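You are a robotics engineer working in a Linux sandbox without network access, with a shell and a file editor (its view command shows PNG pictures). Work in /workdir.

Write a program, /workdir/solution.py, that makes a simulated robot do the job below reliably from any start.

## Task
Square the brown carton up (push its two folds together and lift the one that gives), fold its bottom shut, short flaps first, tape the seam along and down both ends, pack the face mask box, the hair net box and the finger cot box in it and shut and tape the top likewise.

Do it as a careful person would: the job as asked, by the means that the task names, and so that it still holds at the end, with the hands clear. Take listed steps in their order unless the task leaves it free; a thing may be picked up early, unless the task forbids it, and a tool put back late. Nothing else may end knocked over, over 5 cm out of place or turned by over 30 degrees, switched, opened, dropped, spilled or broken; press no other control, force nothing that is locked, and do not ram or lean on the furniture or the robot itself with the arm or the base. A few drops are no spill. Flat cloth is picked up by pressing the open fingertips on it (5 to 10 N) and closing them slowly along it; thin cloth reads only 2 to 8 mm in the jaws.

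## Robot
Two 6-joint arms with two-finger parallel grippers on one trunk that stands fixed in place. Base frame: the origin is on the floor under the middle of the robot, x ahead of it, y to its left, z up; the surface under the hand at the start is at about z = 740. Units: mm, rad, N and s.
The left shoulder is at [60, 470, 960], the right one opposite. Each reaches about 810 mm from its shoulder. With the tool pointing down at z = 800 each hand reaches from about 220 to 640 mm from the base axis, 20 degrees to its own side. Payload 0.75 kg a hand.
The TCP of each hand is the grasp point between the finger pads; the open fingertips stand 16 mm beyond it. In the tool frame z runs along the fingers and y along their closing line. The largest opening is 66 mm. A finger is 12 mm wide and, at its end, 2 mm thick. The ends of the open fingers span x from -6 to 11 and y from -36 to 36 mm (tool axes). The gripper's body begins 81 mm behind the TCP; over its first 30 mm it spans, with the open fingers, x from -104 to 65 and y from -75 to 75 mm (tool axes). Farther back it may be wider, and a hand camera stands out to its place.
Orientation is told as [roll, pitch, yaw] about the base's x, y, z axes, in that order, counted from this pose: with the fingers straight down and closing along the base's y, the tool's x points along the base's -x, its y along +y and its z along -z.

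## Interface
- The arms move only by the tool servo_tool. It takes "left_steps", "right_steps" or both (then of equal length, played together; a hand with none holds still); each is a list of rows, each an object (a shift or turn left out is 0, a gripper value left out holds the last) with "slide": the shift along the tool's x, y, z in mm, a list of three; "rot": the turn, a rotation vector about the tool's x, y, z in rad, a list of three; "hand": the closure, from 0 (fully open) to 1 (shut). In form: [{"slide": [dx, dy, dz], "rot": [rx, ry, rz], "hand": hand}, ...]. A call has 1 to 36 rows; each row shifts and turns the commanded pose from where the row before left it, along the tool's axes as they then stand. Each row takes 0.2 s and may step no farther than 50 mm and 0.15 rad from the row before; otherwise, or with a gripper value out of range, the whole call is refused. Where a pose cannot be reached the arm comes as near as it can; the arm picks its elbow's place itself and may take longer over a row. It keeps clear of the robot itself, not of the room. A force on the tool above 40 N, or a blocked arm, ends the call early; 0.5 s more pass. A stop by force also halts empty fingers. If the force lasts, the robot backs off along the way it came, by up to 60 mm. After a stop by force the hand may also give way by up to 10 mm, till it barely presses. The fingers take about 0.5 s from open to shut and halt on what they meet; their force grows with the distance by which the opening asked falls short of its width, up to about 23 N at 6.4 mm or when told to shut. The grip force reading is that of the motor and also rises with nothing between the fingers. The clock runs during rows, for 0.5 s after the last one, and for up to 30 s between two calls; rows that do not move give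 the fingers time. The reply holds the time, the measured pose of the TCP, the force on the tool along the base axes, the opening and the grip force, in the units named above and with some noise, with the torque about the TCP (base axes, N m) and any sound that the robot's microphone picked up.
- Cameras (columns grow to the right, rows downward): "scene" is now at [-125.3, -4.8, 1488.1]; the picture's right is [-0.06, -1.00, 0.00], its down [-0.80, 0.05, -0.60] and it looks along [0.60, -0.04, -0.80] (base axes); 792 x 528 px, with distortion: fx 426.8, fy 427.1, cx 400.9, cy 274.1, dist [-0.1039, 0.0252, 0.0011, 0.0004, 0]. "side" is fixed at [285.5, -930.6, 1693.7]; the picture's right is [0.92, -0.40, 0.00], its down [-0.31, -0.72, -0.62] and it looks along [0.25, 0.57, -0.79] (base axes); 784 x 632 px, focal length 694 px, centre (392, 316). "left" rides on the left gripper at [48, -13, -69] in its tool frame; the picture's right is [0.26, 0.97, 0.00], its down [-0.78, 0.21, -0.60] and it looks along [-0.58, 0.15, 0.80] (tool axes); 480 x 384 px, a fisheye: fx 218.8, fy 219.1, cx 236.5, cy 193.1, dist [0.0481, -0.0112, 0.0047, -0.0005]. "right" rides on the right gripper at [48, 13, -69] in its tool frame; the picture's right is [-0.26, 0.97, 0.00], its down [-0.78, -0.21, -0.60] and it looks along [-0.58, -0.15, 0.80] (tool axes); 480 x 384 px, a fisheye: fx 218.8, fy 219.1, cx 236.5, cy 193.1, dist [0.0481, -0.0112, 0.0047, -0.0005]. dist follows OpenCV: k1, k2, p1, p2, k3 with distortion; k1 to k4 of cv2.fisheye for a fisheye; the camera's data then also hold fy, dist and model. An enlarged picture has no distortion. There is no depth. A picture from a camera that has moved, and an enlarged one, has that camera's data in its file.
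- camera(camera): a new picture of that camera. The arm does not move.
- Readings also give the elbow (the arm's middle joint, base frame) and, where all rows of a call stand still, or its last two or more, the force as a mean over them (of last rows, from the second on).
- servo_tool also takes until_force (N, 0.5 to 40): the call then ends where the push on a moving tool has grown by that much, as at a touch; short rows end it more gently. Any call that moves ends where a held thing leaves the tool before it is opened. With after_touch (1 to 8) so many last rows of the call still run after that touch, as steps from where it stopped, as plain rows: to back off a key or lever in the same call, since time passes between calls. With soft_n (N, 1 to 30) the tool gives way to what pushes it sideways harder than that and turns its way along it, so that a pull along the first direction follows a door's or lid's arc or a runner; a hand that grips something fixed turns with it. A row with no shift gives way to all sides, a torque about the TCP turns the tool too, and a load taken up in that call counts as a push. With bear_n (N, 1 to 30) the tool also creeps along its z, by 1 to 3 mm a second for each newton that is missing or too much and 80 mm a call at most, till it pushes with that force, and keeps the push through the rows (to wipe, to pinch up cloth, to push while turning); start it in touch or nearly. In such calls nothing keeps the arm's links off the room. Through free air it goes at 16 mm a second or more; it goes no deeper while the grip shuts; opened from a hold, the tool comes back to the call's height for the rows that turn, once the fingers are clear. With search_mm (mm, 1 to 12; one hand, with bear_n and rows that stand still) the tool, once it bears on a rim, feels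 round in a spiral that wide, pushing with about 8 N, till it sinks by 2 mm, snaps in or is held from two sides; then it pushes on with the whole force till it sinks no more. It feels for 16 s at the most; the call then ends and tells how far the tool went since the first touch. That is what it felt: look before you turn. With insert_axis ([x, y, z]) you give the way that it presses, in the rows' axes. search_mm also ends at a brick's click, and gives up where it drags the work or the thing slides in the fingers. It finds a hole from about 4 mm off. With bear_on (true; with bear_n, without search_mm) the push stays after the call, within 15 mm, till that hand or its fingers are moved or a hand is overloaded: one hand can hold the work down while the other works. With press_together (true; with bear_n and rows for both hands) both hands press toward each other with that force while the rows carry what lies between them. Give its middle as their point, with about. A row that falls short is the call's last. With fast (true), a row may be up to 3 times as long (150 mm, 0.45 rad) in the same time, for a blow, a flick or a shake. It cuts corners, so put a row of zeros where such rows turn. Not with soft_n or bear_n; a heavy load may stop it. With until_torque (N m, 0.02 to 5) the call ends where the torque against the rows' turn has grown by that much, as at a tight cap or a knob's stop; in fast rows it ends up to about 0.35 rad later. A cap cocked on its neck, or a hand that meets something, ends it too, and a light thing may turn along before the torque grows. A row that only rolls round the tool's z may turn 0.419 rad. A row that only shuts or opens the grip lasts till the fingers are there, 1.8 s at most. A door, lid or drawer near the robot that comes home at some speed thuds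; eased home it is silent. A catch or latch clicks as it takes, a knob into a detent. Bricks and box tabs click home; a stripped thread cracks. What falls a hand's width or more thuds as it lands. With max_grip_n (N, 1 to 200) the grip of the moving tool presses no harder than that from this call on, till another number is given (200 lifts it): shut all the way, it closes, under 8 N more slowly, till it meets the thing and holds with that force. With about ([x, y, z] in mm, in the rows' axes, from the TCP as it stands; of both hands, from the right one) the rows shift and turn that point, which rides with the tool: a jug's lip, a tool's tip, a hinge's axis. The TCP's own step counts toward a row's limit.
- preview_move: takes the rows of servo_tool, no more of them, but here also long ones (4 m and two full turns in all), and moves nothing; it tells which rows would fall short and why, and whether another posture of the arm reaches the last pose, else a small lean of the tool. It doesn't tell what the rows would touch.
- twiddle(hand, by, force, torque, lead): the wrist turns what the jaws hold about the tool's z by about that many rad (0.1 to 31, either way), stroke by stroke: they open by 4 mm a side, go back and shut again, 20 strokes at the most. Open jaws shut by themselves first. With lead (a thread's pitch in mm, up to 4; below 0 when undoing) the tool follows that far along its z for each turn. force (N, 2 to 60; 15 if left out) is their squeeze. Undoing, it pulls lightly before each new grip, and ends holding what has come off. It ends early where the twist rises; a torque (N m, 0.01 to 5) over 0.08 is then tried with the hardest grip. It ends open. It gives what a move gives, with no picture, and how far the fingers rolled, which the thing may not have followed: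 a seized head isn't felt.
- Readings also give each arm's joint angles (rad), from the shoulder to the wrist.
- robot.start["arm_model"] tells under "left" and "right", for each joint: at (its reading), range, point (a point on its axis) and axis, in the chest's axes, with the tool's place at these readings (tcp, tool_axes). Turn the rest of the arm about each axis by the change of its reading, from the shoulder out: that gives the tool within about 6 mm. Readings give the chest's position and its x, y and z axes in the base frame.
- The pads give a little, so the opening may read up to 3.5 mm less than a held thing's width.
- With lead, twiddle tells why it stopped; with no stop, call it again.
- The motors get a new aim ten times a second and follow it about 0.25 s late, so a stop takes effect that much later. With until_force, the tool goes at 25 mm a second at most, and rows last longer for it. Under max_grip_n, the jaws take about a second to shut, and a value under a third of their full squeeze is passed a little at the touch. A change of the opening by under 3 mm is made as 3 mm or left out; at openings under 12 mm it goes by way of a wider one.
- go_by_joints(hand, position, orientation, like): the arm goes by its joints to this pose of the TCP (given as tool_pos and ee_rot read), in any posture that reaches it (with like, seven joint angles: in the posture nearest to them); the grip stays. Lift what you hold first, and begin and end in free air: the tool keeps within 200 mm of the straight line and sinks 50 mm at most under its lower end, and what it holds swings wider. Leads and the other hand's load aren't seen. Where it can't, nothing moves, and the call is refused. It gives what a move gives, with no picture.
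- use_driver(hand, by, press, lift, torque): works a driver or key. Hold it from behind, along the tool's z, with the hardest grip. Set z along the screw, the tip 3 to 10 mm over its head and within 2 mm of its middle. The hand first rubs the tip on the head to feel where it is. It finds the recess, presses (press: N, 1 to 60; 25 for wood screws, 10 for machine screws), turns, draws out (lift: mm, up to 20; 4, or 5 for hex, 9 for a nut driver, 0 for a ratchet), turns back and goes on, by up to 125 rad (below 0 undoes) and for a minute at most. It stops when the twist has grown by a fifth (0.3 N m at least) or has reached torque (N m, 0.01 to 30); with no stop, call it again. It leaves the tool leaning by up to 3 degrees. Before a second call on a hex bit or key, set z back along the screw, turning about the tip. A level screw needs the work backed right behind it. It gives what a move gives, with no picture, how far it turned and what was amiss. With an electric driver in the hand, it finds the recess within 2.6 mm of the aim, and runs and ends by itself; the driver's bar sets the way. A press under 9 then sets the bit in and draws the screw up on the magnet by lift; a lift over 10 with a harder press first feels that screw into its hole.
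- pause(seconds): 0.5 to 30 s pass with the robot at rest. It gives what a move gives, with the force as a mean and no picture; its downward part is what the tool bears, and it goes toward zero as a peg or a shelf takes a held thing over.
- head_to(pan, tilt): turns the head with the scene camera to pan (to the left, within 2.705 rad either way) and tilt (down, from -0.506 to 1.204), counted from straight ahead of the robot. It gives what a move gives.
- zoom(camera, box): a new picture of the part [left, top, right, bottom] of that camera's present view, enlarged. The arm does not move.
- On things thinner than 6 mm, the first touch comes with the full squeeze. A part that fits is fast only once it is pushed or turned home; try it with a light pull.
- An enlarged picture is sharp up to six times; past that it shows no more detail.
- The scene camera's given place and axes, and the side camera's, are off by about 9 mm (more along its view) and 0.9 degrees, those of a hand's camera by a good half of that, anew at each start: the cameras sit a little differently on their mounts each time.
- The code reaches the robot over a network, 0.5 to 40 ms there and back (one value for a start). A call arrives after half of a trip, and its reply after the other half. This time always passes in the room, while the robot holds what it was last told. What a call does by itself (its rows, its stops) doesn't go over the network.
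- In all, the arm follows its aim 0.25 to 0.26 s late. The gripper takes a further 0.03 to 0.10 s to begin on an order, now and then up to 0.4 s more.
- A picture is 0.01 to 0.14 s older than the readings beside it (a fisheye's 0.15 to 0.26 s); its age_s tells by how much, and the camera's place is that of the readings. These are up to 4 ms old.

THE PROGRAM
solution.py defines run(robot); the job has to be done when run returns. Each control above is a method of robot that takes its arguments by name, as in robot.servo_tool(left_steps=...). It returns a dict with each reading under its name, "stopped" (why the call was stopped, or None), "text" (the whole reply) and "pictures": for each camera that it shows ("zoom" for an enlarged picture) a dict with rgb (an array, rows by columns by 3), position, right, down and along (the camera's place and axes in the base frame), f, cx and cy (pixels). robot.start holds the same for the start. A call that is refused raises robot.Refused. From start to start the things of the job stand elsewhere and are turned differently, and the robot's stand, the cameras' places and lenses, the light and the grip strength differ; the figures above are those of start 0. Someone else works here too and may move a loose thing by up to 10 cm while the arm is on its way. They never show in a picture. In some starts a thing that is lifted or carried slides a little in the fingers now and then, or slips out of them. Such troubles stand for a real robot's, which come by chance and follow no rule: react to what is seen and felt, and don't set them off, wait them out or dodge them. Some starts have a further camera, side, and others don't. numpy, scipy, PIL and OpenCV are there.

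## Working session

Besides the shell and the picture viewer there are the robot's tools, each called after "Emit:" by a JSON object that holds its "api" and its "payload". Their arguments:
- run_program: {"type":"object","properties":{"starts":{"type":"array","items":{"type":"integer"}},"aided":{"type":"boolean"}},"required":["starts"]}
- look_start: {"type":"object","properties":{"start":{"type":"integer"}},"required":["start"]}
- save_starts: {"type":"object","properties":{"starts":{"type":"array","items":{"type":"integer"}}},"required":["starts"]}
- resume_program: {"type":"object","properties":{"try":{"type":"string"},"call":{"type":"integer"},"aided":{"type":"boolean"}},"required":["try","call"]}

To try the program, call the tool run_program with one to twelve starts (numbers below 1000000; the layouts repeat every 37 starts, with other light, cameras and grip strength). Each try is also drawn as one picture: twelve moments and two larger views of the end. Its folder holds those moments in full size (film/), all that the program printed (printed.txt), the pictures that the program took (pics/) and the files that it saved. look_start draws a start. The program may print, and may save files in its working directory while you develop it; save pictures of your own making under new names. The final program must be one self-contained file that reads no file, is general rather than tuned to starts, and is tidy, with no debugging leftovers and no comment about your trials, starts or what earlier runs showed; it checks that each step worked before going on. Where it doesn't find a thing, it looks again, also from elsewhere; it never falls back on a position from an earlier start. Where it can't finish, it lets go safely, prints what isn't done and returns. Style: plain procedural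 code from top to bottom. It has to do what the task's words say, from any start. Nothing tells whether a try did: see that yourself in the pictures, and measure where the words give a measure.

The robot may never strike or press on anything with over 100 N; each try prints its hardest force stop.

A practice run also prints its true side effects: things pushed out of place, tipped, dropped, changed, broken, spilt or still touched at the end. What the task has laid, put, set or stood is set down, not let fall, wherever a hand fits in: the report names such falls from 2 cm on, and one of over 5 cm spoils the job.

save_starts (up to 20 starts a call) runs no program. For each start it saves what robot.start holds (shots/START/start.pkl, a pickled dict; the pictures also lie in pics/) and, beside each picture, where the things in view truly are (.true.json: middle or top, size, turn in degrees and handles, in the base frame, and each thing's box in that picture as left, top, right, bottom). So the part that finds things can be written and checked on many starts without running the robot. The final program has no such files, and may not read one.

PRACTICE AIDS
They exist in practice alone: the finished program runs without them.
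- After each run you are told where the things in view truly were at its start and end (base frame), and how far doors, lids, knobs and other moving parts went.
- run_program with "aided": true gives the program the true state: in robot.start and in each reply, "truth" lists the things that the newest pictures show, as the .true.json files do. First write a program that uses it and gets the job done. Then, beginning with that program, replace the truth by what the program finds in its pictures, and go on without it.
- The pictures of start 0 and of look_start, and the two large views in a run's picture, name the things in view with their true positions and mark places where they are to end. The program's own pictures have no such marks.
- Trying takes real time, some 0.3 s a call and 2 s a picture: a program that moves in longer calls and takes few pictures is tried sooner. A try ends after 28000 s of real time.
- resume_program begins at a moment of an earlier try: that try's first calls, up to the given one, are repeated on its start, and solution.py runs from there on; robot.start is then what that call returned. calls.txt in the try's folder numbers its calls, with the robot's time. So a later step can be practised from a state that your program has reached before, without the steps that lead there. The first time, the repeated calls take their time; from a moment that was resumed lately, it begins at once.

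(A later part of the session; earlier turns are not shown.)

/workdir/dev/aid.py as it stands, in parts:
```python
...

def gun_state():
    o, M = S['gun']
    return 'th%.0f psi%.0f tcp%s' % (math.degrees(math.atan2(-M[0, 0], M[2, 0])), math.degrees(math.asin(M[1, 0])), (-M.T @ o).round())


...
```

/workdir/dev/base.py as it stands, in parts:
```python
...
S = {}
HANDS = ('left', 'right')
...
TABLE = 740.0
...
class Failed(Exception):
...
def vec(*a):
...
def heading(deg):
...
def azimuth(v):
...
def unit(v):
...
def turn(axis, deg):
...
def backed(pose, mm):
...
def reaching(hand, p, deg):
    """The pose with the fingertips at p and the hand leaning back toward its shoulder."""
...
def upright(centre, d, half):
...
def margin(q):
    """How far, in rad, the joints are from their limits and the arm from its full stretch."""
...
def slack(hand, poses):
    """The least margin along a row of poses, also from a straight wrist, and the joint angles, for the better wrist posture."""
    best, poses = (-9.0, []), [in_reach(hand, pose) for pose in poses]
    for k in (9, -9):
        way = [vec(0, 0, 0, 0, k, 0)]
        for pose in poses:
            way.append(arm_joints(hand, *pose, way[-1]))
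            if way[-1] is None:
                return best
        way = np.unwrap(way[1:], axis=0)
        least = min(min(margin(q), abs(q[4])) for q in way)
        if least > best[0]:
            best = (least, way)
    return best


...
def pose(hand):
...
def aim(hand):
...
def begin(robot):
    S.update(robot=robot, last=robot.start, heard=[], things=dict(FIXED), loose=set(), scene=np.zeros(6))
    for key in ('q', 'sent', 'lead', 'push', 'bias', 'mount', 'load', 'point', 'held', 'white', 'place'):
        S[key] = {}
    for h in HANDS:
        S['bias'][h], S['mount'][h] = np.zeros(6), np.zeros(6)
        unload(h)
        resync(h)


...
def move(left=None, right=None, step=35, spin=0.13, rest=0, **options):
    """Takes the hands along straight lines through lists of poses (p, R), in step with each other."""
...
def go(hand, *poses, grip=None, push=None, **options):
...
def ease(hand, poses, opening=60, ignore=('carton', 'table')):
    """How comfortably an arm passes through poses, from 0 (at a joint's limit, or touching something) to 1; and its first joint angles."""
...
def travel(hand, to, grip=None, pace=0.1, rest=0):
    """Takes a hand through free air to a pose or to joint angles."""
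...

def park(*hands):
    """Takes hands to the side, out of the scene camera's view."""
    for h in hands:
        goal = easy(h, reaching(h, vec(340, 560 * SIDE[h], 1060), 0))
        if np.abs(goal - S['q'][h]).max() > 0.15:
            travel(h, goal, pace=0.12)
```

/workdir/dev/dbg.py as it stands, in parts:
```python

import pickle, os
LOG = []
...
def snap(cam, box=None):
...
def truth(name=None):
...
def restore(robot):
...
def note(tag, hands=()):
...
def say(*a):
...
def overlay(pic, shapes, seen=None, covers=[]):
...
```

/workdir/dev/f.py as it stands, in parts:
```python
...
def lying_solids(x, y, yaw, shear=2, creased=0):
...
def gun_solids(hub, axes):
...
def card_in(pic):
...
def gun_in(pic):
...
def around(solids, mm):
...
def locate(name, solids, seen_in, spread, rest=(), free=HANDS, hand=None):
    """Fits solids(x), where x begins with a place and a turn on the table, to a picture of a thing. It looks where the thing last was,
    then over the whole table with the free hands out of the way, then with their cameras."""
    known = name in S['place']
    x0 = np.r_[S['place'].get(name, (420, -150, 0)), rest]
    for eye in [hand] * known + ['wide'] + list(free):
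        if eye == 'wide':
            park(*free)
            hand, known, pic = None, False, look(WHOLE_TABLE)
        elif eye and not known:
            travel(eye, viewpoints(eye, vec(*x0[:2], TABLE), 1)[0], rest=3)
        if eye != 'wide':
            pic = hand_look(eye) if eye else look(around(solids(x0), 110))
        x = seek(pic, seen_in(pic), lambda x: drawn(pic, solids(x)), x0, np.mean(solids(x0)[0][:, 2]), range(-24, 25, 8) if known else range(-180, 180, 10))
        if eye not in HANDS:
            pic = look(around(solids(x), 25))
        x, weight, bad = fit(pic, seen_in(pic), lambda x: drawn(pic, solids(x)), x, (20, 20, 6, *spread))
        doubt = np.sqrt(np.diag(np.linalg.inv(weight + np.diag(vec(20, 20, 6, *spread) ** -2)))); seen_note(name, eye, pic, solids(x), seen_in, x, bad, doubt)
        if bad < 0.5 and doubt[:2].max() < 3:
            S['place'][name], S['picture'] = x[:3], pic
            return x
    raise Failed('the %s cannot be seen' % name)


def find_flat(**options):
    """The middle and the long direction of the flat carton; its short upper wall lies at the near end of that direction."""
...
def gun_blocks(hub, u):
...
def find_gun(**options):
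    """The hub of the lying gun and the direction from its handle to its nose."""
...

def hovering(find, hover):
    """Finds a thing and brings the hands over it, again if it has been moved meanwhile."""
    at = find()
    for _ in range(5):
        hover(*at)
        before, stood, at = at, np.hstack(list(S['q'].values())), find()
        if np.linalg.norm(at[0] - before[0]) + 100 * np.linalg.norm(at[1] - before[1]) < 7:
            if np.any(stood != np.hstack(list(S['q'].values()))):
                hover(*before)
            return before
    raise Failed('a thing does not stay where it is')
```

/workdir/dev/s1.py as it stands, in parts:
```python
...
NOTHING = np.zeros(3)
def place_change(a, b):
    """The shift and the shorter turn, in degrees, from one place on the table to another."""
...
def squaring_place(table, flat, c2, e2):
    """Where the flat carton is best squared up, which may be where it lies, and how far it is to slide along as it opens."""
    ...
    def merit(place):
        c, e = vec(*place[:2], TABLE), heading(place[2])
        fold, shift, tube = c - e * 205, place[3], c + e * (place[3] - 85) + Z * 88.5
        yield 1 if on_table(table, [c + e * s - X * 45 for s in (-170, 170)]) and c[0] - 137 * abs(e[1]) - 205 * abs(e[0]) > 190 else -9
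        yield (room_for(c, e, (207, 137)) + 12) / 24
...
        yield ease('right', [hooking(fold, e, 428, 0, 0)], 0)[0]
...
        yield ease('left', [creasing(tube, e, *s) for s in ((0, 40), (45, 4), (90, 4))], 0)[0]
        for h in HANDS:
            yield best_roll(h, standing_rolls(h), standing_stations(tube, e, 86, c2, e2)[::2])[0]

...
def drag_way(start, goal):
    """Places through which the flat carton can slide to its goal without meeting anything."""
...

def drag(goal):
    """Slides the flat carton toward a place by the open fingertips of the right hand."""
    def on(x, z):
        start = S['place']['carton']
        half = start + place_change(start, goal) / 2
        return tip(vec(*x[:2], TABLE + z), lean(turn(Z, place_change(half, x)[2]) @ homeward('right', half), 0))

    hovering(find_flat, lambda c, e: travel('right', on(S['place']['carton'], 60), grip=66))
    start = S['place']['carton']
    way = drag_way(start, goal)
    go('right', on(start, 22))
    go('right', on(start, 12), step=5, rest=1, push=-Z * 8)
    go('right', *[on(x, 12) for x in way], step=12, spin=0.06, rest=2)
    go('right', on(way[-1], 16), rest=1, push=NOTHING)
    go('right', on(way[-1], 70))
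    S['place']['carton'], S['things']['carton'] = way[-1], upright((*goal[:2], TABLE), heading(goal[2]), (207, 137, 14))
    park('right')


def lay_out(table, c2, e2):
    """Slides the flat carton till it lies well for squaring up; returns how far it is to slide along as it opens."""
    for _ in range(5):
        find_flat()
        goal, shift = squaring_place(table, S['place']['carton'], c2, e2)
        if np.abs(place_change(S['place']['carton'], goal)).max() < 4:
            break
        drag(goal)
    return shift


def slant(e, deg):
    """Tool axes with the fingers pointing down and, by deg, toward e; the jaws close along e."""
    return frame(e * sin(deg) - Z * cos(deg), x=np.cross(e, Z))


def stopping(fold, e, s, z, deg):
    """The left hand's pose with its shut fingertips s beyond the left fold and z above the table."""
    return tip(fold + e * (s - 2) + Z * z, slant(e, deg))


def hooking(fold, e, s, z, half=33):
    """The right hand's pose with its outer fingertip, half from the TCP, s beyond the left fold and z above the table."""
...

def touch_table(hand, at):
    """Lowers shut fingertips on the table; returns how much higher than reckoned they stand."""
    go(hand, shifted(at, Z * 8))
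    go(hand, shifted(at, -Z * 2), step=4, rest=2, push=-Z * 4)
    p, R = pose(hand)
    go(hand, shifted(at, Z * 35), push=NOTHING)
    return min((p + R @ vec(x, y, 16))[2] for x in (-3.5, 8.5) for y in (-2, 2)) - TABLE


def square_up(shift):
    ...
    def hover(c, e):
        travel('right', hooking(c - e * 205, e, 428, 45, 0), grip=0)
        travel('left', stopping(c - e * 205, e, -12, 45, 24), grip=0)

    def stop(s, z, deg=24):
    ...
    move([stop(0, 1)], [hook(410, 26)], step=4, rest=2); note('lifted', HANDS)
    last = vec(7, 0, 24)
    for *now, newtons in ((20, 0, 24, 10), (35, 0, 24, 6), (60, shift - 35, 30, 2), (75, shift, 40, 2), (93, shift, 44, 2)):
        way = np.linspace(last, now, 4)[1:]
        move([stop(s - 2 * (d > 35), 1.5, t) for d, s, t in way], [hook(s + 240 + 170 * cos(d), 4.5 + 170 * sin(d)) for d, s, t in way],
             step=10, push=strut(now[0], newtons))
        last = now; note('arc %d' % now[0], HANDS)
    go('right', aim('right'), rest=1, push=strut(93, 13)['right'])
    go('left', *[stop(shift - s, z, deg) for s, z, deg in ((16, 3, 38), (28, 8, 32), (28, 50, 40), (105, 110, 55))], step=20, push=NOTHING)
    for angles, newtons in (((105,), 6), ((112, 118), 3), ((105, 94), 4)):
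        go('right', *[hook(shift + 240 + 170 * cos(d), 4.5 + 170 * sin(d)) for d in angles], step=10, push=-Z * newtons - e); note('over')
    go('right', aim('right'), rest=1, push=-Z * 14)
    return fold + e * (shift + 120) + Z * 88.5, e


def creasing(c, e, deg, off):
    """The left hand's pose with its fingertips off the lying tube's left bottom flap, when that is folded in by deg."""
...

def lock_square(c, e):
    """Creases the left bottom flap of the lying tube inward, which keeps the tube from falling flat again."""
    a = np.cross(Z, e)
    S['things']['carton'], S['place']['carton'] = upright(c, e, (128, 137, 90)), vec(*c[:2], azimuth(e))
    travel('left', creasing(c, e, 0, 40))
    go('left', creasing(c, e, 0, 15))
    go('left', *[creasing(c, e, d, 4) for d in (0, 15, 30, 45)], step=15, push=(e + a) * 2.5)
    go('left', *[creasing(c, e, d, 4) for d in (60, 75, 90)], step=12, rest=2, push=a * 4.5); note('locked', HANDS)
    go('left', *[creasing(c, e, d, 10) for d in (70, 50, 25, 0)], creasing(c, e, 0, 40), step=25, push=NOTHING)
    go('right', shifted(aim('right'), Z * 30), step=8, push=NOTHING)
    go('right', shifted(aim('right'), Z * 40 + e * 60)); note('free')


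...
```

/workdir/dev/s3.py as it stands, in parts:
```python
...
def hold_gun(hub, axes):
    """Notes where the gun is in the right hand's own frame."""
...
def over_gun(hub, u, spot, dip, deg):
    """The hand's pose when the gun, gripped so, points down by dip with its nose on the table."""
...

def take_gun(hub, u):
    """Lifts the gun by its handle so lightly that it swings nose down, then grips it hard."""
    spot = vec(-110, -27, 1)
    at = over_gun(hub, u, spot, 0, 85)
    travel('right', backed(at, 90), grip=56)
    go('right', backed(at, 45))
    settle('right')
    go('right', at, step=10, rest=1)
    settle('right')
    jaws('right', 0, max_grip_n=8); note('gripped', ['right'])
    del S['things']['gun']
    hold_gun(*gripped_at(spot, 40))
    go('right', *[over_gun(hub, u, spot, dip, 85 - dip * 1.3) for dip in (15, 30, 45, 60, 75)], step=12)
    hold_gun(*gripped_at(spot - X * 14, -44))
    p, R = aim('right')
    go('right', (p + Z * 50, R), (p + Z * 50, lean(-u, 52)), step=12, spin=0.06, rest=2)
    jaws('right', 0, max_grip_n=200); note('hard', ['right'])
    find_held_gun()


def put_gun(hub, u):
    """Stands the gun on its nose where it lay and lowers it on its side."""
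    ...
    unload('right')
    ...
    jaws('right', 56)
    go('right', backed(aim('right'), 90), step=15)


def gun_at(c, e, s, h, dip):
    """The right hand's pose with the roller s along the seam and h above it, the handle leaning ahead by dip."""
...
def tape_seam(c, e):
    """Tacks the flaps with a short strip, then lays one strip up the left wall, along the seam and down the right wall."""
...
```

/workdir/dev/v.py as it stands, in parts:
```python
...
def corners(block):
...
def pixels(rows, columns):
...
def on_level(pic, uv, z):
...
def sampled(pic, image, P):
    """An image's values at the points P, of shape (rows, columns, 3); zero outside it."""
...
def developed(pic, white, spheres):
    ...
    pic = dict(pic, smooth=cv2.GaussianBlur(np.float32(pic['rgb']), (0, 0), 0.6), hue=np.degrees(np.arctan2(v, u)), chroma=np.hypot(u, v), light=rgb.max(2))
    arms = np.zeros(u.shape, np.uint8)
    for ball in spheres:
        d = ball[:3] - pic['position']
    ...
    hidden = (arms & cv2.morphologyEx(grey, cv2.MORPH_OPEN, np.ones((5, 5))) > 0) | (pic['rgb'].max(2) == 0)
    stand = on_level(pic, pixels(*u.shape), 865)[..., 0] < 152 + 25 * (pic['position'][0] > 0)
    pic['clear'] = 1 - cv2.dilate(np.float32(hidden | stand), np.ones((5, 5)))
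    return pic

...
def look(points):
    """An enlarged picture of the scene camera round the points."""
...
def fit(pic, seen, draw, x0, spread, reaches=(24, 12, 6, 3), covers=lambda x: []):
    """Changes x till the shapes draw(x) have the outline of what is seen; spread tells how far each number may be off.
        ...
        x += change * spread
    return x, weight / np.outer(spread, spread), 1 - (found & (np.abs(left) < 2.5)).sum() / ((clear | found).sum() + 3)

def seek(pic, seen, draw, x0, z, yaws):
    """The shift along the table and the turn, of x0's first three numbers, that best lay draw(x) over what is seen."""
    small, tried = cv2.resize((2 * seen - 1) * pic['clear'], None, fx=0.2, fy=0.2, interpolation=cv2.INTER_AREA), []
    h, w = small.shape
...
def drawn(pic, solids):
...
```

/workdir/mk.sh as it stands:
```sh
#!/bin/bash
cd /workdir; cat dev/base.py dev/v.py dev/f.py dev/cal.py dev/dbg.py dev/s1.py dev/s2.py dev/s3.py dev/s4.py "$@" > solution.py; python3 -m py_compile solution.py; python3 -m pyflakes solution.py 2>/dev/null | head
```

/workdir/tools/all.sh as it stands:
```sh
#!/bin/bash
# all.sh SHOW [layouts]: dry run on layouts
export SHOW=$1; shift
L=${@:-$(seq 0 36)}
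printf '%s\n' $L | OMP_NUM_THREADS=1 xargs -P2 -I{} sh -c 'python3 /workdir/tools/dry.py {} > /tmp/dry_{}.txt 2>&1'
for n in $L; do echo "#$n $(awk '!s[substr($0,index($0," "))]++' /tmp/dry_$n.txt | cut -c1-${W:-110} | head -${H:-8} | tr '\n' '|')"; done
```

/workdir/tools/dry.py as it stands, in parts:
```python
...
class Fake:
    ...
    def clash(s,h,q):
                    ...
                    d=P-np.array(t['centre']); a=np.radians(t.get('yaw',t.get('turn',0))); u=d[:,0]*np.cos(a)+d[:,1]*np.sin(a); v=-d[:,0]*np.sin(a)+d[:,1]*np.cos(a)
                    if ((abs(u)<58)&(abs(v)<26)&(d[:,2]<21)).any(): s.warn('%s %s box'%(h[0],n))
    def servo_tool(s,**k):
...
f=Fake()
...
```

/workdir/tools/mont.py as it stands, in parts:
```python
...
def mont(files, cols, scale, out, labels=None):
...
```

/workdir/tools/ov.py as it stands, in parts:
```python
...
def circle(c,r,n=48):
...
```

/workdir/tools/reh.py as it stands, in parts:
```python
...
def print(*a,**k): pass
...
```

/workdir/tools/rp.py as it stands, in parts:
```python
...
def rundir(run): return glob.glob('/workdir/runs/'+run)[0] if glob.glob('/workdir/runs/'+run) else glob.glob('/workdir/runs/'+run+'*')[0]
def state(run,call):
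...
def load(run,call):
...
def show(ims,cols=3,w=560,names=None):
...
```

```bash
cd /workdir; python3 - <<'E'
t=open('dev/v.py').read()
t=t.replace("cv2.resize((2 * seen - 1) * pic['clear']","cv2.resize((seen - 0.3) * pic['clear']")
t=t.replace("""    arms = np.zeros(u.shape, np.uint8)
""","""    ahead = on_level(pic, pixels(*u.shape), 865)[..., 0] - 25 * (pic['position'][0] > 0)
    arms = np.uint8(ahead < 180)
""")
t=t.replace("""    stand = on_level(pic, pixels(*u.shape), 865)[..., 0] < 152 + 25 * (pic['position'][0] > 0)
    pic['clear'] = 1 - cv2.dilate(np.float32(hidden | stand), np.ones((5, 5)))""","""    pic['clear'] = 1 - cv2.dilate(np.float32(hidden | (ahead < 140)), np.ones((7, 7)))""")
t=t.replace("(np.abs(left) < 2.5)","(np.abs(left) < 3.5)")
open('dev/v.py','w').write(t)
t=open('dev/f.py').read()
t=t.replace("""        x = seek(pic, seen_in(pic), lambda x: drawn(pic, solids(x)), x0, np.mean(solids(x0)[0][:, 2]), range(-24, 25, 8) if known else range(-180, 180, 10))
""","""        x = x0
        for yaws in [range(-24, 25, 8)] if known else [range(-180, 180, 20), range(-180, 180, 10)]:
            x = seek(pic, seen_in(pic), lambda x: drawn(pic, solids(x)), x, np.mean(solids(x0)[0][:, 2]), yaws)
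""")
open('dev/f.py','w').write(t)
t=open('dev/base.py').read()
t=t.replace("""        least = min(min(margin(q), abs(q[4])) for q in way)
""","""        bend = way[:, 4] * np.exp(1j * way[:, 3])
        least = min(*map(margin, way), np.abs(np.linspace(bend, np.r_[bend[1:], bend[-1]], 9)).min())
""")
open('dev/base.py','w').write(t)

t=open('dev/s1.py').read()
i,j=t.index('def drag(goal):'),t.index('def slant(')
t=t[:i]+'''def drag(goal):
    """Slides the flat carton toward a place under the right fingertips; or, if it is there, turns it under those of both hands."""
    def on(hand, x, z):
        p = vec(*x[:2], TABLE + z) + heading(x[2]) * spots[hand]
        return reaching(hand, p, np.interp(math.hypot(p[0] - 60, p[1] - 470), (630, 750), (0, 40)) * (hand == 'left'))

    def play(places, z, **options):
        move(**{h: [on(h, x, z) for x in places] for h in spots}, **options)

    change = place_change(S['place']['carton'], goal)
    turning = np.linalg.norm(change[:2]) < max(12, 2 * abs(change[2])) and abs(change[2]) > 2.5
    spots = {'left': -180, 'right': 130} if turning else {'right': 20}
    hovering(find_flat, lambda c, e: [travel(h, on(h, S['place']['carton'], 60), grip=0) for h in spots])
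    start = S['place']['carton']
    way = [start + np.clip(change, (-15, -15, -35), (15, 15, 35))] if turning else drag_way(start, vec(*goal[:2], start[2]))
    play([start], 22)
    play([start], 8, step=5, rest=1, push={h: -Z * 5 for h in spots})
    for x, x2 in zip([start] + way, way):
        lead = {h: unit(on(h, x2, 0)[0] - on(h, x, 0)[0]) * 2 - Z * 5 for h in spots}
        play([x], 8, push=lead)
        play(np.linspace(x, x2, 6), 8, step=12, spin=0.06, rest=2)
    play(way[-1:], 16, rest=1, push={h: NOTHING for h in spots})
    play(way[-1:], 70)
    S['place']['carton'], S['things']['carton'] = way[-1], upright((*way[-1][:2], TABLE), heading(way[-1][2]), (207, 137, 14))
    park(*spots)


def lay_out(table, c2, e2):
    """Slides the flat carton till it lies well for squaring up; returns how far it is to slide along as it opens."""
    for _ in range(10):
        find_flat()
        goal, shift = squaring_place(table, S['place']['carton'], c2, e2)
        if np.abs(place_change(S['place']['carton'], goal) / (6, 6, 2.5)).max() < 1:
            break
        drag(goal)
    return shift


'''+t[j:]
t=t.replace("""        yield ease('left', [stopping(fold, e, *s) for s in ((-12, 25, 24), (-8, 1, 24), (shift - 2, 1, 44), (shift - 28, 8, 32))], 0)[0]
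        yield ease('right', [hooking(fold, e, 428, 0, 0)], 0)[0]
        yield ease('right', [hooking(fold, e, s, z) for s, z in ((418, 11), (shift + 240, 175))], 66)[0]
        yield ease('left', [creasing(tube, e, *s) for s in ((0, 40), (45, 4), (90, 4))], 0)[0]
""","""        yield ease('left', squaring_poses('left', fold, e, shift), 0)[0]
        yield ease('right', squaring_poses('right', fold, e, shift)[:2], 0)[0]
        yield ease('right', squaring_poses('right', fold, e, shift)[2:], 66)[0]
        yield creasing_ease(tube, e)[0]
""")
t=t.replace('''def touch_table(''','''def squaring_poses(hand, fold, e, shift):
    """The outermost poses of a hand in squaring up, from where it hovers."""
    if hand == 'left':
        return [stopping(fold, e, *s) for s in ((-12, 45, 24), (-8, 1, 24), (shift - 2, 1, 44), (shift - 28, 8, 32), (shift - 28, 50, 40), (shift - 60, 100, 40))]
    return [hooking(fold, e, *s) for s in ((428, 45, 0), (428, 0, 0), (418, 11), (shift + 160, 155))]


def touch_table(''')
t=t.replace("""        travel('right', hooking(c - e * 205, e, 428, 45, 0), grip=0)
        travel('left', stopping(c - e * 205, e, -12, 45, 24), grip=0)
""","""        for h in HANDS:
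            enter(h, squaring_poses(h, c - e * 205, e, shift), grip=0)
""")
t=t.replace("(28, 50, 40), (105, 110, 55))]","(28, 50, 40), (60, 100, 40))]")
t=t.replace('''def lock_square(''','''def creasing_poses(c, e):
    return [creasing(c, e, *s) for s in ((0, 40), (45, 4), (90, 4))]


def lock_square(''').replace("creasing_ease(tube, e)[0]","ease('left', creasing_poses(tube, e), 0)[0]").replace("travel('left', creasing(c, e, 0, 40))","enter('left', creasing_poses(c, e))")
open('dev/s1.py','w').write(t)
t=open('dev/base.py').read()
t=t.replace('''def park(''','''def enter(hand, poses, **options):
    """Takes a hand to the first of some poses, in the posture from which it best gets through the others."""
    least, way = slack(hand, poses)
    if least < 0:
        raise Failed('the %s hand cannot reach %s' % (hand, np.round(poses[0][0])))
    travel(hand, way[0], **options)


def park(''')
open('dev/base.py','w').write(t)
t=open('dev/dbg.py').read()
t=t.replace("import pickle, os","import pickle, os, warnings\nwarnings.simplefilter('ignore')")
open('dev/dbg.py','w').write(t)
E
python3 - <<'E'
exec(open('/workdir/tools/rp.py').read())
for run,call in (('080_start20',8),('080_start20',42),('080_start12',42),('080_start3',10),('080_start3',44)):
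    pic=load(run,call); x0=S['place'].get('carton',vec(351,-233,-91))
    x,w,bad=fit(pic,card_in(pic),lambda x:drawn(pic,lying_solids(*x)),x0,(20,20,6)); print(run,x,bad,np.sqrt(np.diag(np.linalg.inv(w))))
E
./mk.sh dev/t1.py; tools/all.sh FAILED,PLAN 25 1 3 20 12 26 5 8 10 17| sed 's/PLAN//g; s/\[1 1 1 1 1 1 1 1\]//g; s/\[1 1 1\]//g; s/cost//g; s/1\. /1 /g; s/work[^|]*|//'
```

```text
080_start20 [ 342.6  -233.39  -90.52] 0.10150375939849621 [0.3  0.44 0.14]
080_start20 [ 342.65 -233.05  -90.53] 0.11439114391143912 [0.3  0.36 0.13]
080_start12 [ 558.01 -276.52 -102.12] 0.090032154340836 [0.31 0.31 0.13]
080_start3 [ 265.72 -222.46  275.51] 0.06293706293706292 [0.37 0.48 0.17]
080_start3 [ 265.62 -222.33  275.51] 0.06711409395973156 [0.36 0.44 0.16]
#25 4  4  square [410 -195 -80 65] 0.28 |14  square [410 -195 -80 65] 0.23 |24  square [410 -180 -80 65] 0.19 |32  square [410 -195 -80 65] 0.16 |42  square [410 -195 -80 65] 0.01 |dry ok 148 calls 291 s|
#1 4  4  square [350 -255 -96 85] 0.33 [1 0.6 0.6 1 1 1 1 1 ]|14  square [350 -255 -96 85] 0.28 [1 0.6 0.6 1 1 1 1 1 ]|24  square [350 -255 -96 85] 0.26 [1 0.6 0.6 1 1 1 1 1 ]|34  square [350 -255 -96 85] 0.11 [1 0.6 0.6 1 1 1 1 1 ]|dry ok 141 calls 266 s|
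#3 4  4  square [450 -150 -96 65] 0.32 [1 1 1 1 1 1 1 1.]|12  square [450 -150 -86 65] 0.07 [1 1 0.8 0.9 1 1 1 1 ]|dry ok 119 calls 220 s|
#20 4  4  square [430 -210 -72 85] 0.25 [1 1 0.9 1 1 1 1 1 ]|12  square [430 -210 -72 85] 0.23 [1 1 0.9 1 1 1 1 1 ]|22  square [430 -210 -72 85] 0.08 [1 1 0.9 1 1 1 1 1 ]|dry ok 128 calls 237 s|
#12 4  4  square [450 -240 -80 65] 0.24 [1 0.5 0.5 0.8 1 1 1 0.5]|12  square [450 -240 -80 65] 0.22 [1 0.5 0.5 0.8 1 1 1 0.5]|22  square [450 -240 -80 65] 0.07 [1 0.5 0.5 0.8 1 1 1 0.5]|dry ok 129 calls 240 s|
#26 DRY call 23 left jump [0.95 0.89 1.38 1.13 0.23 0.22] [0.96 0.86 1.36 0.67 0.3  0.68]|4  4  square [435 -217 -72 65] 0.06 [1 0.3 0.5 0.2 0.3 1 1 0.6]|dry ok 111 calls 202 s|
#5 DRY call 37 l rail box|4  4  square [350 -270 -96 85] 0.34 [1 0.5 0.3 0.5 0.6 1 0.8 1 ]|12  square [350 -270 -96 85] 0.28 [1 0.5 0.3 0.5 0.6 1 0.8 1 ]|22  square [350 -270 -96 85] 0.14 [1 0.5 0.3 0.5 0.6 1 0.8 1 ]|dry ok 129 calls 237 s|
#8 DRY call 19 l rail box|DRY call 20 l rail box|DRY call 21 l rail box|DRY call 23 l rail box|4  4  square [409 -191 -96 65] 0.03 [1 1 0.3 0.6 0.7 1 0.9 0.3]|dry ok 110 calls 199 s|
#10 DRY call 41 l finger box|DRY call 42 l finger box|DRY call 44 l finger box|DRY call 49 l rail box|DRY call 50 l rail box|DRY call 51 l rail box|DRY call 53 l rail box|4  
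#17 4  4  square [370 -315 -88 65] 0.37 [1 0.6 0.3 1 1 0.5 1 0.6]|12  square [370 -315 -88 65] 0.36 [1 0.6 0.3 1 1 0.5 1 0.6]|22  square [370 -315 -88 65] 0.22 [1 0.6 0.3 1 1 0.5 1 0.6]|dry ok 131 calls 243 s|
```

```bash
cd /workdir; python3 - <<'E'
t=open('tools/dry.py').read()
t=t.replace("if ((abs(u)<58)&(abs(v)<26)&(d[:,2]<21)).any()","if ((abs(u)<t['size'][0]/2)&(abs(v)<t['size'][1]/2)&(d[:,2]<t['size'][2]/2)).any()")
open('tools/dry.py','w').write(t)
E
cat dev/c1.py | cut -c1-200; python3 - <<'E'
import pickle
D=pickle.load(open('/workdir/runs/078_start4/data.pkl','rb'))
print(type(D),len(D)); 
for d in D[:60]: print([ (type(x).__name__ if not isinstance(x,str) else x) for x in (d if not isinstance(d,dict) else d.values())][:3],end=' ')
E
```

```text
def viewpoints(hand, c, count):
    """Joint angles, as unlike each other as can be, from which a hand's camera sees the flat carton."""
    other = HANDS[hand == 'left']
    rng, there, found = np.random.default_rng(1), balls(other, S['q'][other]), []
    for _ in range(4000):
        camera = c + unit(rng.normal(0, 1, 3) + Z * 1.3 + homeward(hand, c) * 0.4) * rng.uniform(330, 480)
        R = frame(c - camera, y=rng.normal(0, 1, 3)) @ turn(Y, 10)
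        q = arm_joints(hand, camera - R @ vec(48, 0, -69), R)
        if margin(q) > 0.15 and q[4] > 0.4 and abs(q[3]) < 1.5 and abs(q[5]) < 2.2 and camera[2] > TABLE + 240 and camera[0] > 200:
            if clearance(balls(hand, q), there) > 60:
                found.append(q)
    found, chosen = np.array(found), [S['q'][hand]]
    print('#', hand, len(found))
    for _ in range(count):
        chosen.append(found[np.linalg.norm((found[:, None] - chosen) * vec(3, 2, 2, 1.5, 2, 0.7), axis=2).min(1).argmax()])
    way = [chosen.pop(0)]
    while chosen:
        way.append(chosen.pop(int(np.argmin([np.abs(q - way[-1]).max() for q in chosen]))))
    return way[1:]


def park(hand):
    travel(hand, reaching(hand, vec(340, 560 * SIDE[hand], 1060), 0), rest=1)


def test(robot):
    begin(robot)
    S['things']['clutter'] = upright((450, 0, TABLE), X, (300, 900, 70))
    for h in HANDS:
        jump(h, joints(h))
    for h in HANDS:
        park(h)
    take(robot.head_to(pan=-0.17, tilt=0.9))
    full = snap('scene')
    D = {'full': full, 'truth': truth(), 'last': {k: v for k, v in S['last'].items() if k != 'pictures'}, 'wrist': []}
    c = true_carton()[0] * vec(1, 1, 0) + Z * TABLE

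    def zoomed(P):
        u = project(full, P)
        lo, hi = np.maximum(u.min(0), 0), np.minimum(u.max(0), (792, 528))
        return snap('scene', [*lo, *hi])

    def around(p, r):
        return vec(*[p + vec(i * r, j * r, k) for i in (-1, 1) for j in (-1, 1) for k in (0, 60)])

    D['table'] = zoomed(vec(*[(x, y, z) for x in (170, 720) for y in (-800, 420) for z in (740, 800)]))
    D['carton'] = zoomed(around(c, 230))
    if 'DRY' not in globals():
        D['tray'] = zoomed(around(vec(*truth('hair net box')['centre'][:2], TABLE), 170))
        D['gun'] = zoomed(around(vec(*truth('red tape gun')['centre'][:2], TABLE), 180))
    for h in HANDS:
        for k, q in enumerate(viewpoints(h, c, 10)):
            travel(h, q, rest=3)
            pic = snap(h)
            D['wrist'].append((h, joints(h), read_pose(h), width(h), pic))
        park(h)
        D['after_' + h] = zoomed(around(c, 230))
    D['truth2'] = truth()
    pickle.dump(D, open('data.pkl', 'wb'))
<class 'dict'> 11Traceback (most recent call last):
  File "<stdin>", line 4, in <module>
KeyError: slice(None, 60, None)
```

```bash
cd /workdir; ls runs/069_start11/pics runs/077_start11/pics | grep png | tr '\n' ' '; python3 - <<'E'
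import cv2,glob,numpy as np
exec(open('/workdir/tools/mont.py').read().split("if __name__")[0])
fs=sorted(glob.glob('/workdir/runs/069_start11/pics/*scene.png'))[-3:]+sorted(glob.glob('/workdir/runs/077_start11/pics/*scene.png'))[-4:-1]
mont([cv2.imread(f)[60:400,300:720] for f in fs],3,1.3,'/workdir/view/m.png',[f[-28:] for f in fs])
E
```

```text
192_scene.png 200_scene.png 207_zoom.png 208_scene.png 209_zoom.png 334_scene.png 400_scene.png 409_scene.png 411_scene.png 425_scene.png 438_scene.png 453_zoom.png 454_scene.png 455_zoom.png 
```

View /workdir/view/m.png

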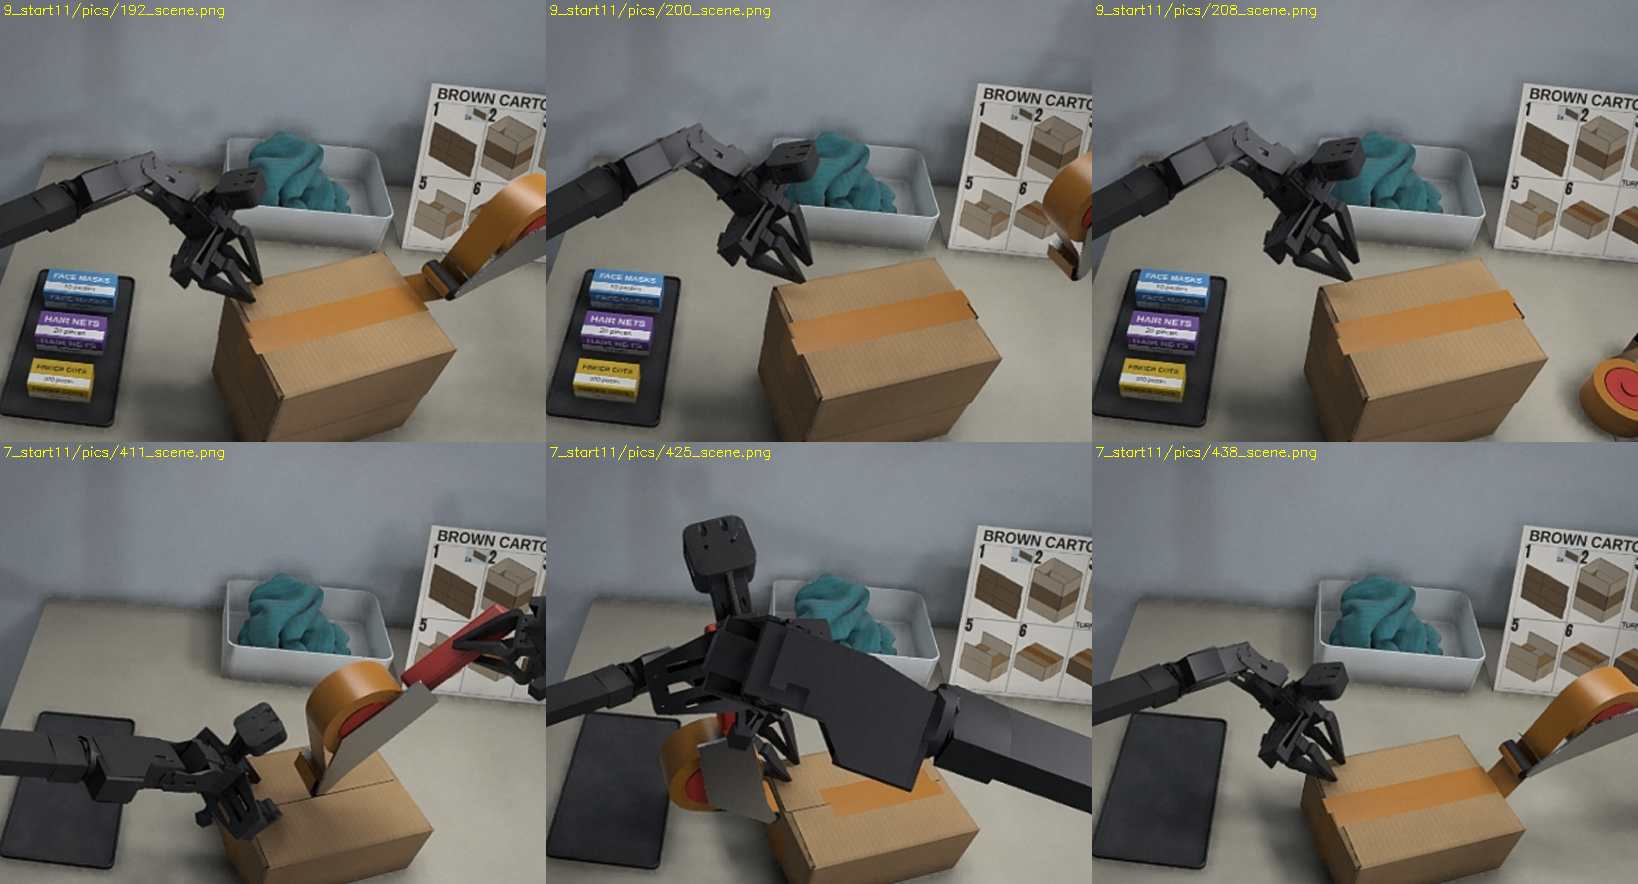

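```bash
cd /workdir; python3 - <<'E'
t=open('dev/f.py').read()
i=t.index('def hovering(')
t=t[:i]+'''def hovering(find, hover, hand=None, free=HANDS):
    """Finds a thing and brings the hands over it, again if it has been moved meanwhile. A named hand's camera has the last word."""
    at = find(free=free)
    for _ in range(5):
        hover(*at)
        before, stood, at = at, np.hstack(list(S['q'].values())), find(free=free, hand=hand)
        if np.linalg.norm(at[0] - before[0]) + 100 * np.linalg.norm(at[1] - before[1]) < (20 if hand else 7):
            if np.any(stood != np.hstack(list(S['q'].values()))):
                hover(*before)
            return at if hand else before
    raise Failed('a thing does not stay where it is')
'''
open('dev/f.py','w').write(t)
t=open('dev/s3.py').read()
t=t.replace('''def take_gun(hub, u):
    """Lifts the gun by its handle so lightly that it swings nose down, then grips it hard."""
    spot = vec(-110, -27, 1)
    at = over_gun(hub, u, spot, 0, 85)
    travel('right', backed(at, 90), grip=56)
''','''def take_gun():
    """Lifts the gun by its handle so lightly that it swings nose down, then grips it hard."""
    spot = vec(-110, -27, 1)
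    hub, u = hovering(find_gun, lambda hub, u: travel('right', backed(over_gun(hub, u, spot, 0, 85), 90), grip=56, rest=2), 'right', ['right'])
    at = over_gun(hub, u, spot, 0, 85)
''').replace("    del S['things']['gun']\n","    for name in gun_blocks(hub, u):\n        del S['things'][name]\n")
t=t.replace("""    go('right', backed(aim('right'), 90), step=15)
""","""    go('right', backed(aim('right'), 90), step=15)
    S['things'].update(gun_blocks(hub, u))
    S['place']['tape gun'] = vec(*hub[:2], azimuth(u))
""")
open('dev/s3.py','w').write(t)
t=open('dev/aid.py').read()
i,j=t.index('def gun_state'),len(t)
open('dev/dbg.py','a').write('\n\n'+t[i:].replace("print(","say(")+'''

def true_gun():
    t = truth('red tape gun')
    p, R = pose('right')
    d = unit(vec(*t['centre']) - t['handles'][0])
    w = unit(np.cross(d, R[:, 1]))
    u = turn(w, -10.25) @ d
    G = np.column_stack([u, np.cross(w, u), w])
    hub = (vec(*t['centre']) + t['handles'][0]) / 2 + G @ vec(80.5, 18.5, 0)
    return R.T @ (hub - p), R.T @ G
''')
E
cat > dev/t2.py <<'E'

def find_held_gun():
    if 'DRY' in globals():
        return
    p, R = pose('right')
    look(around(gun_solids(p + R @ S['gun'][0], R @ S['gun'][1]), 50))
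    snap('scene')
    hold_gun(*true_gun())
    say(S['n'], 'GUN', gun_state())


def test(robot):
    restore(robot)
    x = S['place']['carton']
    c, e = vec(*x[:2], 876), heading(x[2])
    take_gun()
    home = S['place']['tape gun']
    tape_seam(c, e)
    put_gun(vec(*home[:2], TABLE + 29), heading(home[2]))
    park(*HANDS)
    find_gun()
    look(corners(S['things']['carton']))
    note('MARK taped')
E
python3 tools/res.py 080_start0 255 dev/t2.py
```

```text
dry ok 48 calls 110 s
080_start0 255DRY call 296 right jump [-0.16 -0.28  2.17  0.51  0.25 -0.61] [-0.17 -0.31  2.3   1.13  0.16 -1.24]
```

Emit:
{"api": "resume_program", "payload": {"try": "080_start0", "call": 255, "aided": true}}

```text
start 0: the program ran to its end; ended at 567 s after 70 calls; force stops 0; side effects: none; picture: runs/081_start0/film.png
truly, at the start (base frame, mm): face mask box middle [514.0, 204.0, 765.0], turned -106.0 degrees; brown carton inside top [358.0, -85.0, 828.0], turned -90.0 degrees; hair net box middle [429.0, 228.0, 763.0], turned -106.0 degrees; finger cot box middle [346.0, 251.0, 761.0], turned -106.0 degrees; brown carton left bottom flap middle [313.0, -50.0, 749.0], turned to 0.0 degrees (shut 90.0, open 0.0); brown carton front bottom flap middle [309.0, -85.0, 742.0], turned to 0.0 degrees (shut 90.0, open 0.0); brown carton left wall middle [403.0, -50.0, 749.0], turned to 2.0 degrees (shut 90.0, open 0.0); order tray middle [429.0, 228.0, 745.0], turned -106.0 degrees; brown carton back bottom flap middle [309.0, -255.0, 752.0], turned to 0.0 degrees (shut 90.0, open 0.0); brown carton back wall middle [403.0, -255.0, 752.0], turned to 178.0 degrees (shut 90.0, open 0.0); brown carton right bottom flap middle [313.0, -290.0, 745.0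], turned to -0.0 degrees (shut 90.0, open 0.0); brown carton left top flap middle [493.0, -50.0, 749.0], turned to 0.0 degrees (shut 90.0, open 0.0); brown carton front top flap middle [497.0, -85.0, 742.0], turned to 0.0 degrees (shut 90.0, open 0.0); brown carton right wall middle [403.0, -290.0, 745.0], turned to 2.0 degrees (shut 90.0, open 0.0); brown carton back top flap middle [497.0, -255.0, 752.0], turned to 0.0 degrees (shut 90.0, open 0.0); brown carton right top flap middle [493.0, -290.0, 745.0], turned to -0.0 degrees (shut 90.0, open 0.0)
truly, at the end (base frame, mm): brown carton middle [282.0, -230.0, 876.0], turned -63.0 degrees; face mask box middle [514.0, 204.0, 765.0], turned -106.0 degrees; brown carton inside top [359.0, -190.0, 921.0], turned -63.0 degrees; hair net box middle [429.0, 228.0, 763.0], turned -106.0 degrees; finger cot box middle [346.0, 251.0, 761.0], turned -106.0 degrees; red tape gun middle [415.0, -499.0, 769.0], turned 0.0 degrees; brown carton right wall middle [416.0, -302.0, 876.0], turned to 87.7 degrees (shut 90.0, open 0.0); brown carton right bottom flap middle [398.0, -263.0, 923.0], turned to 90.0 degrees (shut 90.0, open 0.0); brown carton front bottom flap middle [320.0, -210.0, 927.0], turned to 90.2 degrees (shut 90.0, open 0.0); brown carton right top flap middle [416.0, -302.0, 787.0], turned to -0.0 degrees (shut 90.0, open 0.0); brown carton back bottom flap middle [401.0, -176.0, 927.0], turned to 90.3 degrees (shut 90.0, open 0.0); brown carton front top flap middle [283.0, -230.0, 783.0], turned to 1.0 degrees (shut 90.0, open 0.0)
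truly, parts that move: brown carton left bottom flap turns from 90 (shut) to 0 (open) degrees: 0 at the start, 0 to 99.2 on the way, 90 at the end; brown carton front bottom flap turns from 90 (shut) to 0 (open) degrees: 0 at the start, -1.5 to 90.3 on the way, 90.2 at the end; brown carton left wall turns from 90 (shut) to 0 (open) degrees: 2 at the start, 2 to 116.3 on the way, 87.7 at the end; brown carton back bottom flap turns from 90 (shut) to 0 (open) degrees: 0 at the start, -1.2 to 90.3 on the way, 90.3 at the end; brown carton back wall turns from 90 (shut) to 0 (open) degrees: 178 at the start, 63.7 to 178 on the way, 92.3 at the end; brown carton right bottom flap turns from 90 (shut) to 0 (open) degrees: -0 at the start, -0 to 113.3 on the way, 90 at the end; brown carton left top flap turns from 90 (shut) to 0 (open) degrees: 0 at the start, 0 to 0 on the way, 0 at the end; brown carton front top flap turns from 90 (shut) to 0 (open) degrees: 0 at the start, -0.9 to 2.4 on the way, 1 at the end
```

```bash
cd /workdir; cut -c1-130 runs/081_start0/notes.txt | sed 's/ c\[.* T[-0-9/]*//' | tr '\n' ';' | sed 's/rip/r/g'; python3 - <<'E'
exec(open('/workdir/tools/rp.py').read())
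d=rundir('081'); calls=[int(l.split()[0]) for l in open(d+'/notes.txt') if 'GUN' in l]
ims=[]
for n in calls:
    pic=load('081',n-1); state('081',n+1); g=S['gun']; state('081',n); p,R=pose('right')
    sol=gun_solids(p+R@g[0],R@g[1]); ims.append(overlay(pic,drawn(pic,sol),gun_in(pic)))
ims+=[cv2.imread(f) for f in sorted(glob.glob(d+'/ov_*'))[1:2]]+[cv2.imread(sorted(glob.glob(d+'/pics/*.png'))[-1])]
show(ims)
E
```

```text
257 SEEN tape gun [457 -488 0] bad0.29 d0.5;259 SEEN tape gun right [458 -491 0] bad0.47 d0.8 err[1. -1.];265 grped | r p[345 -516 777] e[-2 1 -1] r0.4 F[-1 -1 2] w22;268 hard | r p[489 -518 1021] e[2 1 -3] r0.7 F[6 0 -4] w22;270 GUN th-44 psi0 tcp[-134. -27. -8.];273 GUN th-44 psi-0 tcp[-133. -27. -7.];274 -40 28 > -36 2 25 th-44 psi0 c 2 -2;[r];275 -40 4 > -50 4 16 th-45 psi3 c 2 -2;[r, r, r];276 95 4 > 75 4 17 th-43 psi5 c 2 -2;[snap];279 L up;282 brace | l p[374 -75 946] e[1 1 3] r0.4 F[4 -4 23] w32;285 GUN th-43 psi-1 tcp[-135. -32. -4.];287 -148 -32 > -148 -1 -37 th-43 psi-1 c 2 -2;288 -124 -32 > -138 2 -44 th-43 psi6 c 2 -1;[r, r];289 -124 -2 > -137 4 -12 th-42 psi6 c 2 -1;292 -104 35 > -108 5 28 th-42 psi0 c 2 -1;[r];293 -104 11 > -106 6 15 th-43 psi-0 c 2 0;[r, r, r, r];[r, r, r, r];295 126 11 > 115 5 15 th-43 psi0 c 2 0;299 GUN th-43 psi-1 tcp[-136. -26. -7.];301 160 -2 > 158 -2 1 th-43 psi-0 c 3 0;302 136 -2 > 140 2 -14 th-42 psi-3 c 2 0;303 136 -38 > 141 9 -48 th-40 psi-4 c 2 0;305 160 -2 > 163 9 -21 th-40 psi-4 c 2 0;[r];306 136 -2 > 140 12 -22 th-39 psi-5 c 2 0;307 136 -38 > 140 10 -52 th-40 psi-5 c 2 -1;309 160 -2 > 165 12 -27 th-39 psi-5 c 2 -1;310 136 -2 > 140 12 -23 th-40 psi-5 c 2 -1;[r];311 136 -38 > 139 12 -54 th-40 psi-5 c 1 -2;[snap];316 nose | r p[440 -514 984] e[2 3 4] r0.3 F[1 0 0] w22;318 laid | r p[327 -517 778] e[-1 -1 5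] r0.3 F[-6 0 11] w22;324 SEEN tape gun [449 -488 -1] bad0.28 d0.5 err[0. 2.];325 MARK taped;
```

View /workdir/view/m.png

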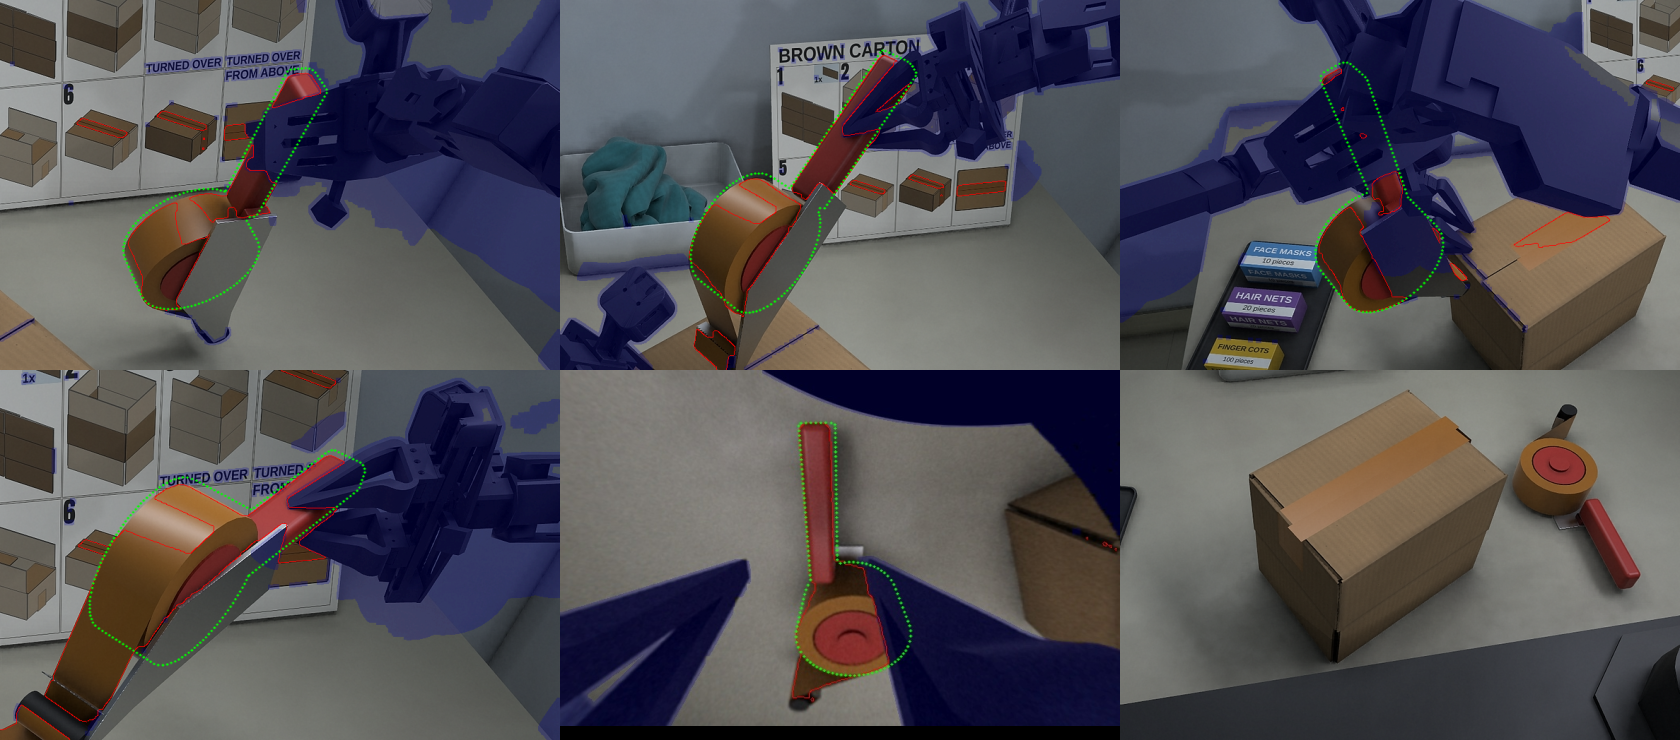

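```bash
cd /workdir; ls runs/081_start0/film; python3 -c "
import cv2,glob
for f in sorted(glob.glob('/workdir/runs/081_start0/film/*'))[-3:]+['/workdir/runs/081_start0/film.png']: print(f,cv2.imread(f).shape)
im=cv2.imread('/workdir/runs/081_start0/film.png'); h=im.shape[0]; cv2.imwrite('/workdir/view/m.png',im[int(h*.55):])"
```

```text
00_0s.png
01_31s.png
02_65s.png
03_101s.png
04_129s.png
05_164s.png
06_209s.png
07_262s.png
08_332s.png
09_432s.png
10_486s.png
11_567s.png
/workdir/runs/081_start0/film/09_432s.png (400, 640, 3)
/workdir/runs/081_start0/film/10_486s.png (400, 640, 3)
/workdir/runs/081_start0/film/11_567s.png (400, 640, 3)
/workdir/runs/081_start0/film.png (1000, 1280, 3)
```

View /workdir/view/m.png

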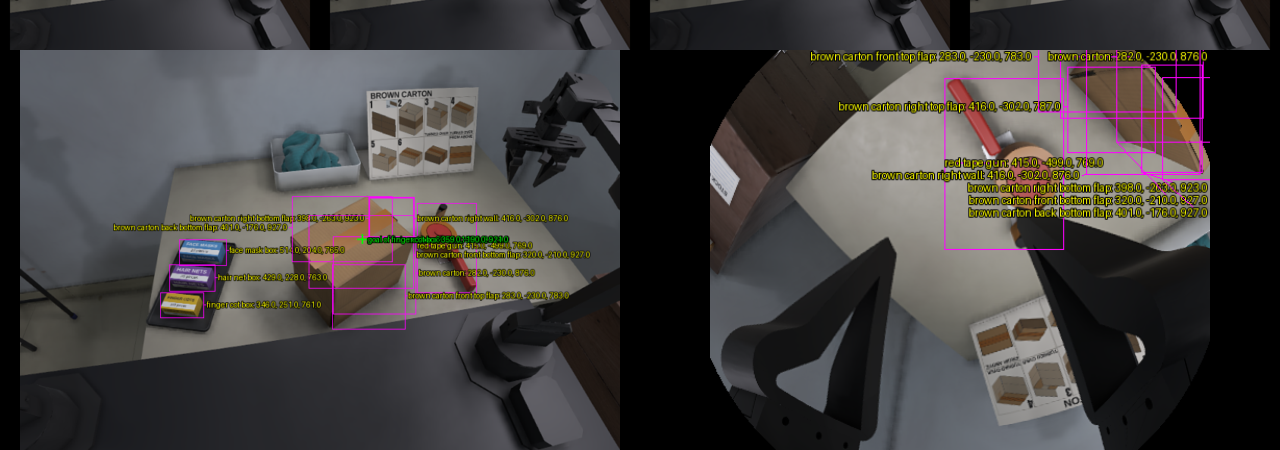

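```bash
cd /workdir; python3 - <<'E'
exec(open('/workdir/tools/rp.py').read())
d=rundir('081'); calls=[int(l.split()[0]) for l in open(d+'/notes.txt') if 'GUN' in l]
ims=[]
for n in calls[:3]:
    pic=load('081',n-1); state('081',n+1); g=S['gun']; state('081',n); p,R=pose('right'); hub,G=p+R@g[0],R@g[1]
    U,V=np.meshgrid(np.arange(-110,140,.5),np.arange(70,-100,-.5)); P=hub+np.dstack([U,V,U*0-28])@G.T
    im=sampled(pic,pic['rgb'],P)[:,:,::-1].copy(); im=cv2.convertScaleAbs(im,alpha=1.6)
    for u in range(-100,140,20):
        for v in range(-80,70,20): cv2.circle(im,((u+110)*2,(70-v)*2),2 if (u or v) else 4,(0,255,0),-1)
    ims.append(im)
show(ims,3,500)
E
```

```text
(no output)
```

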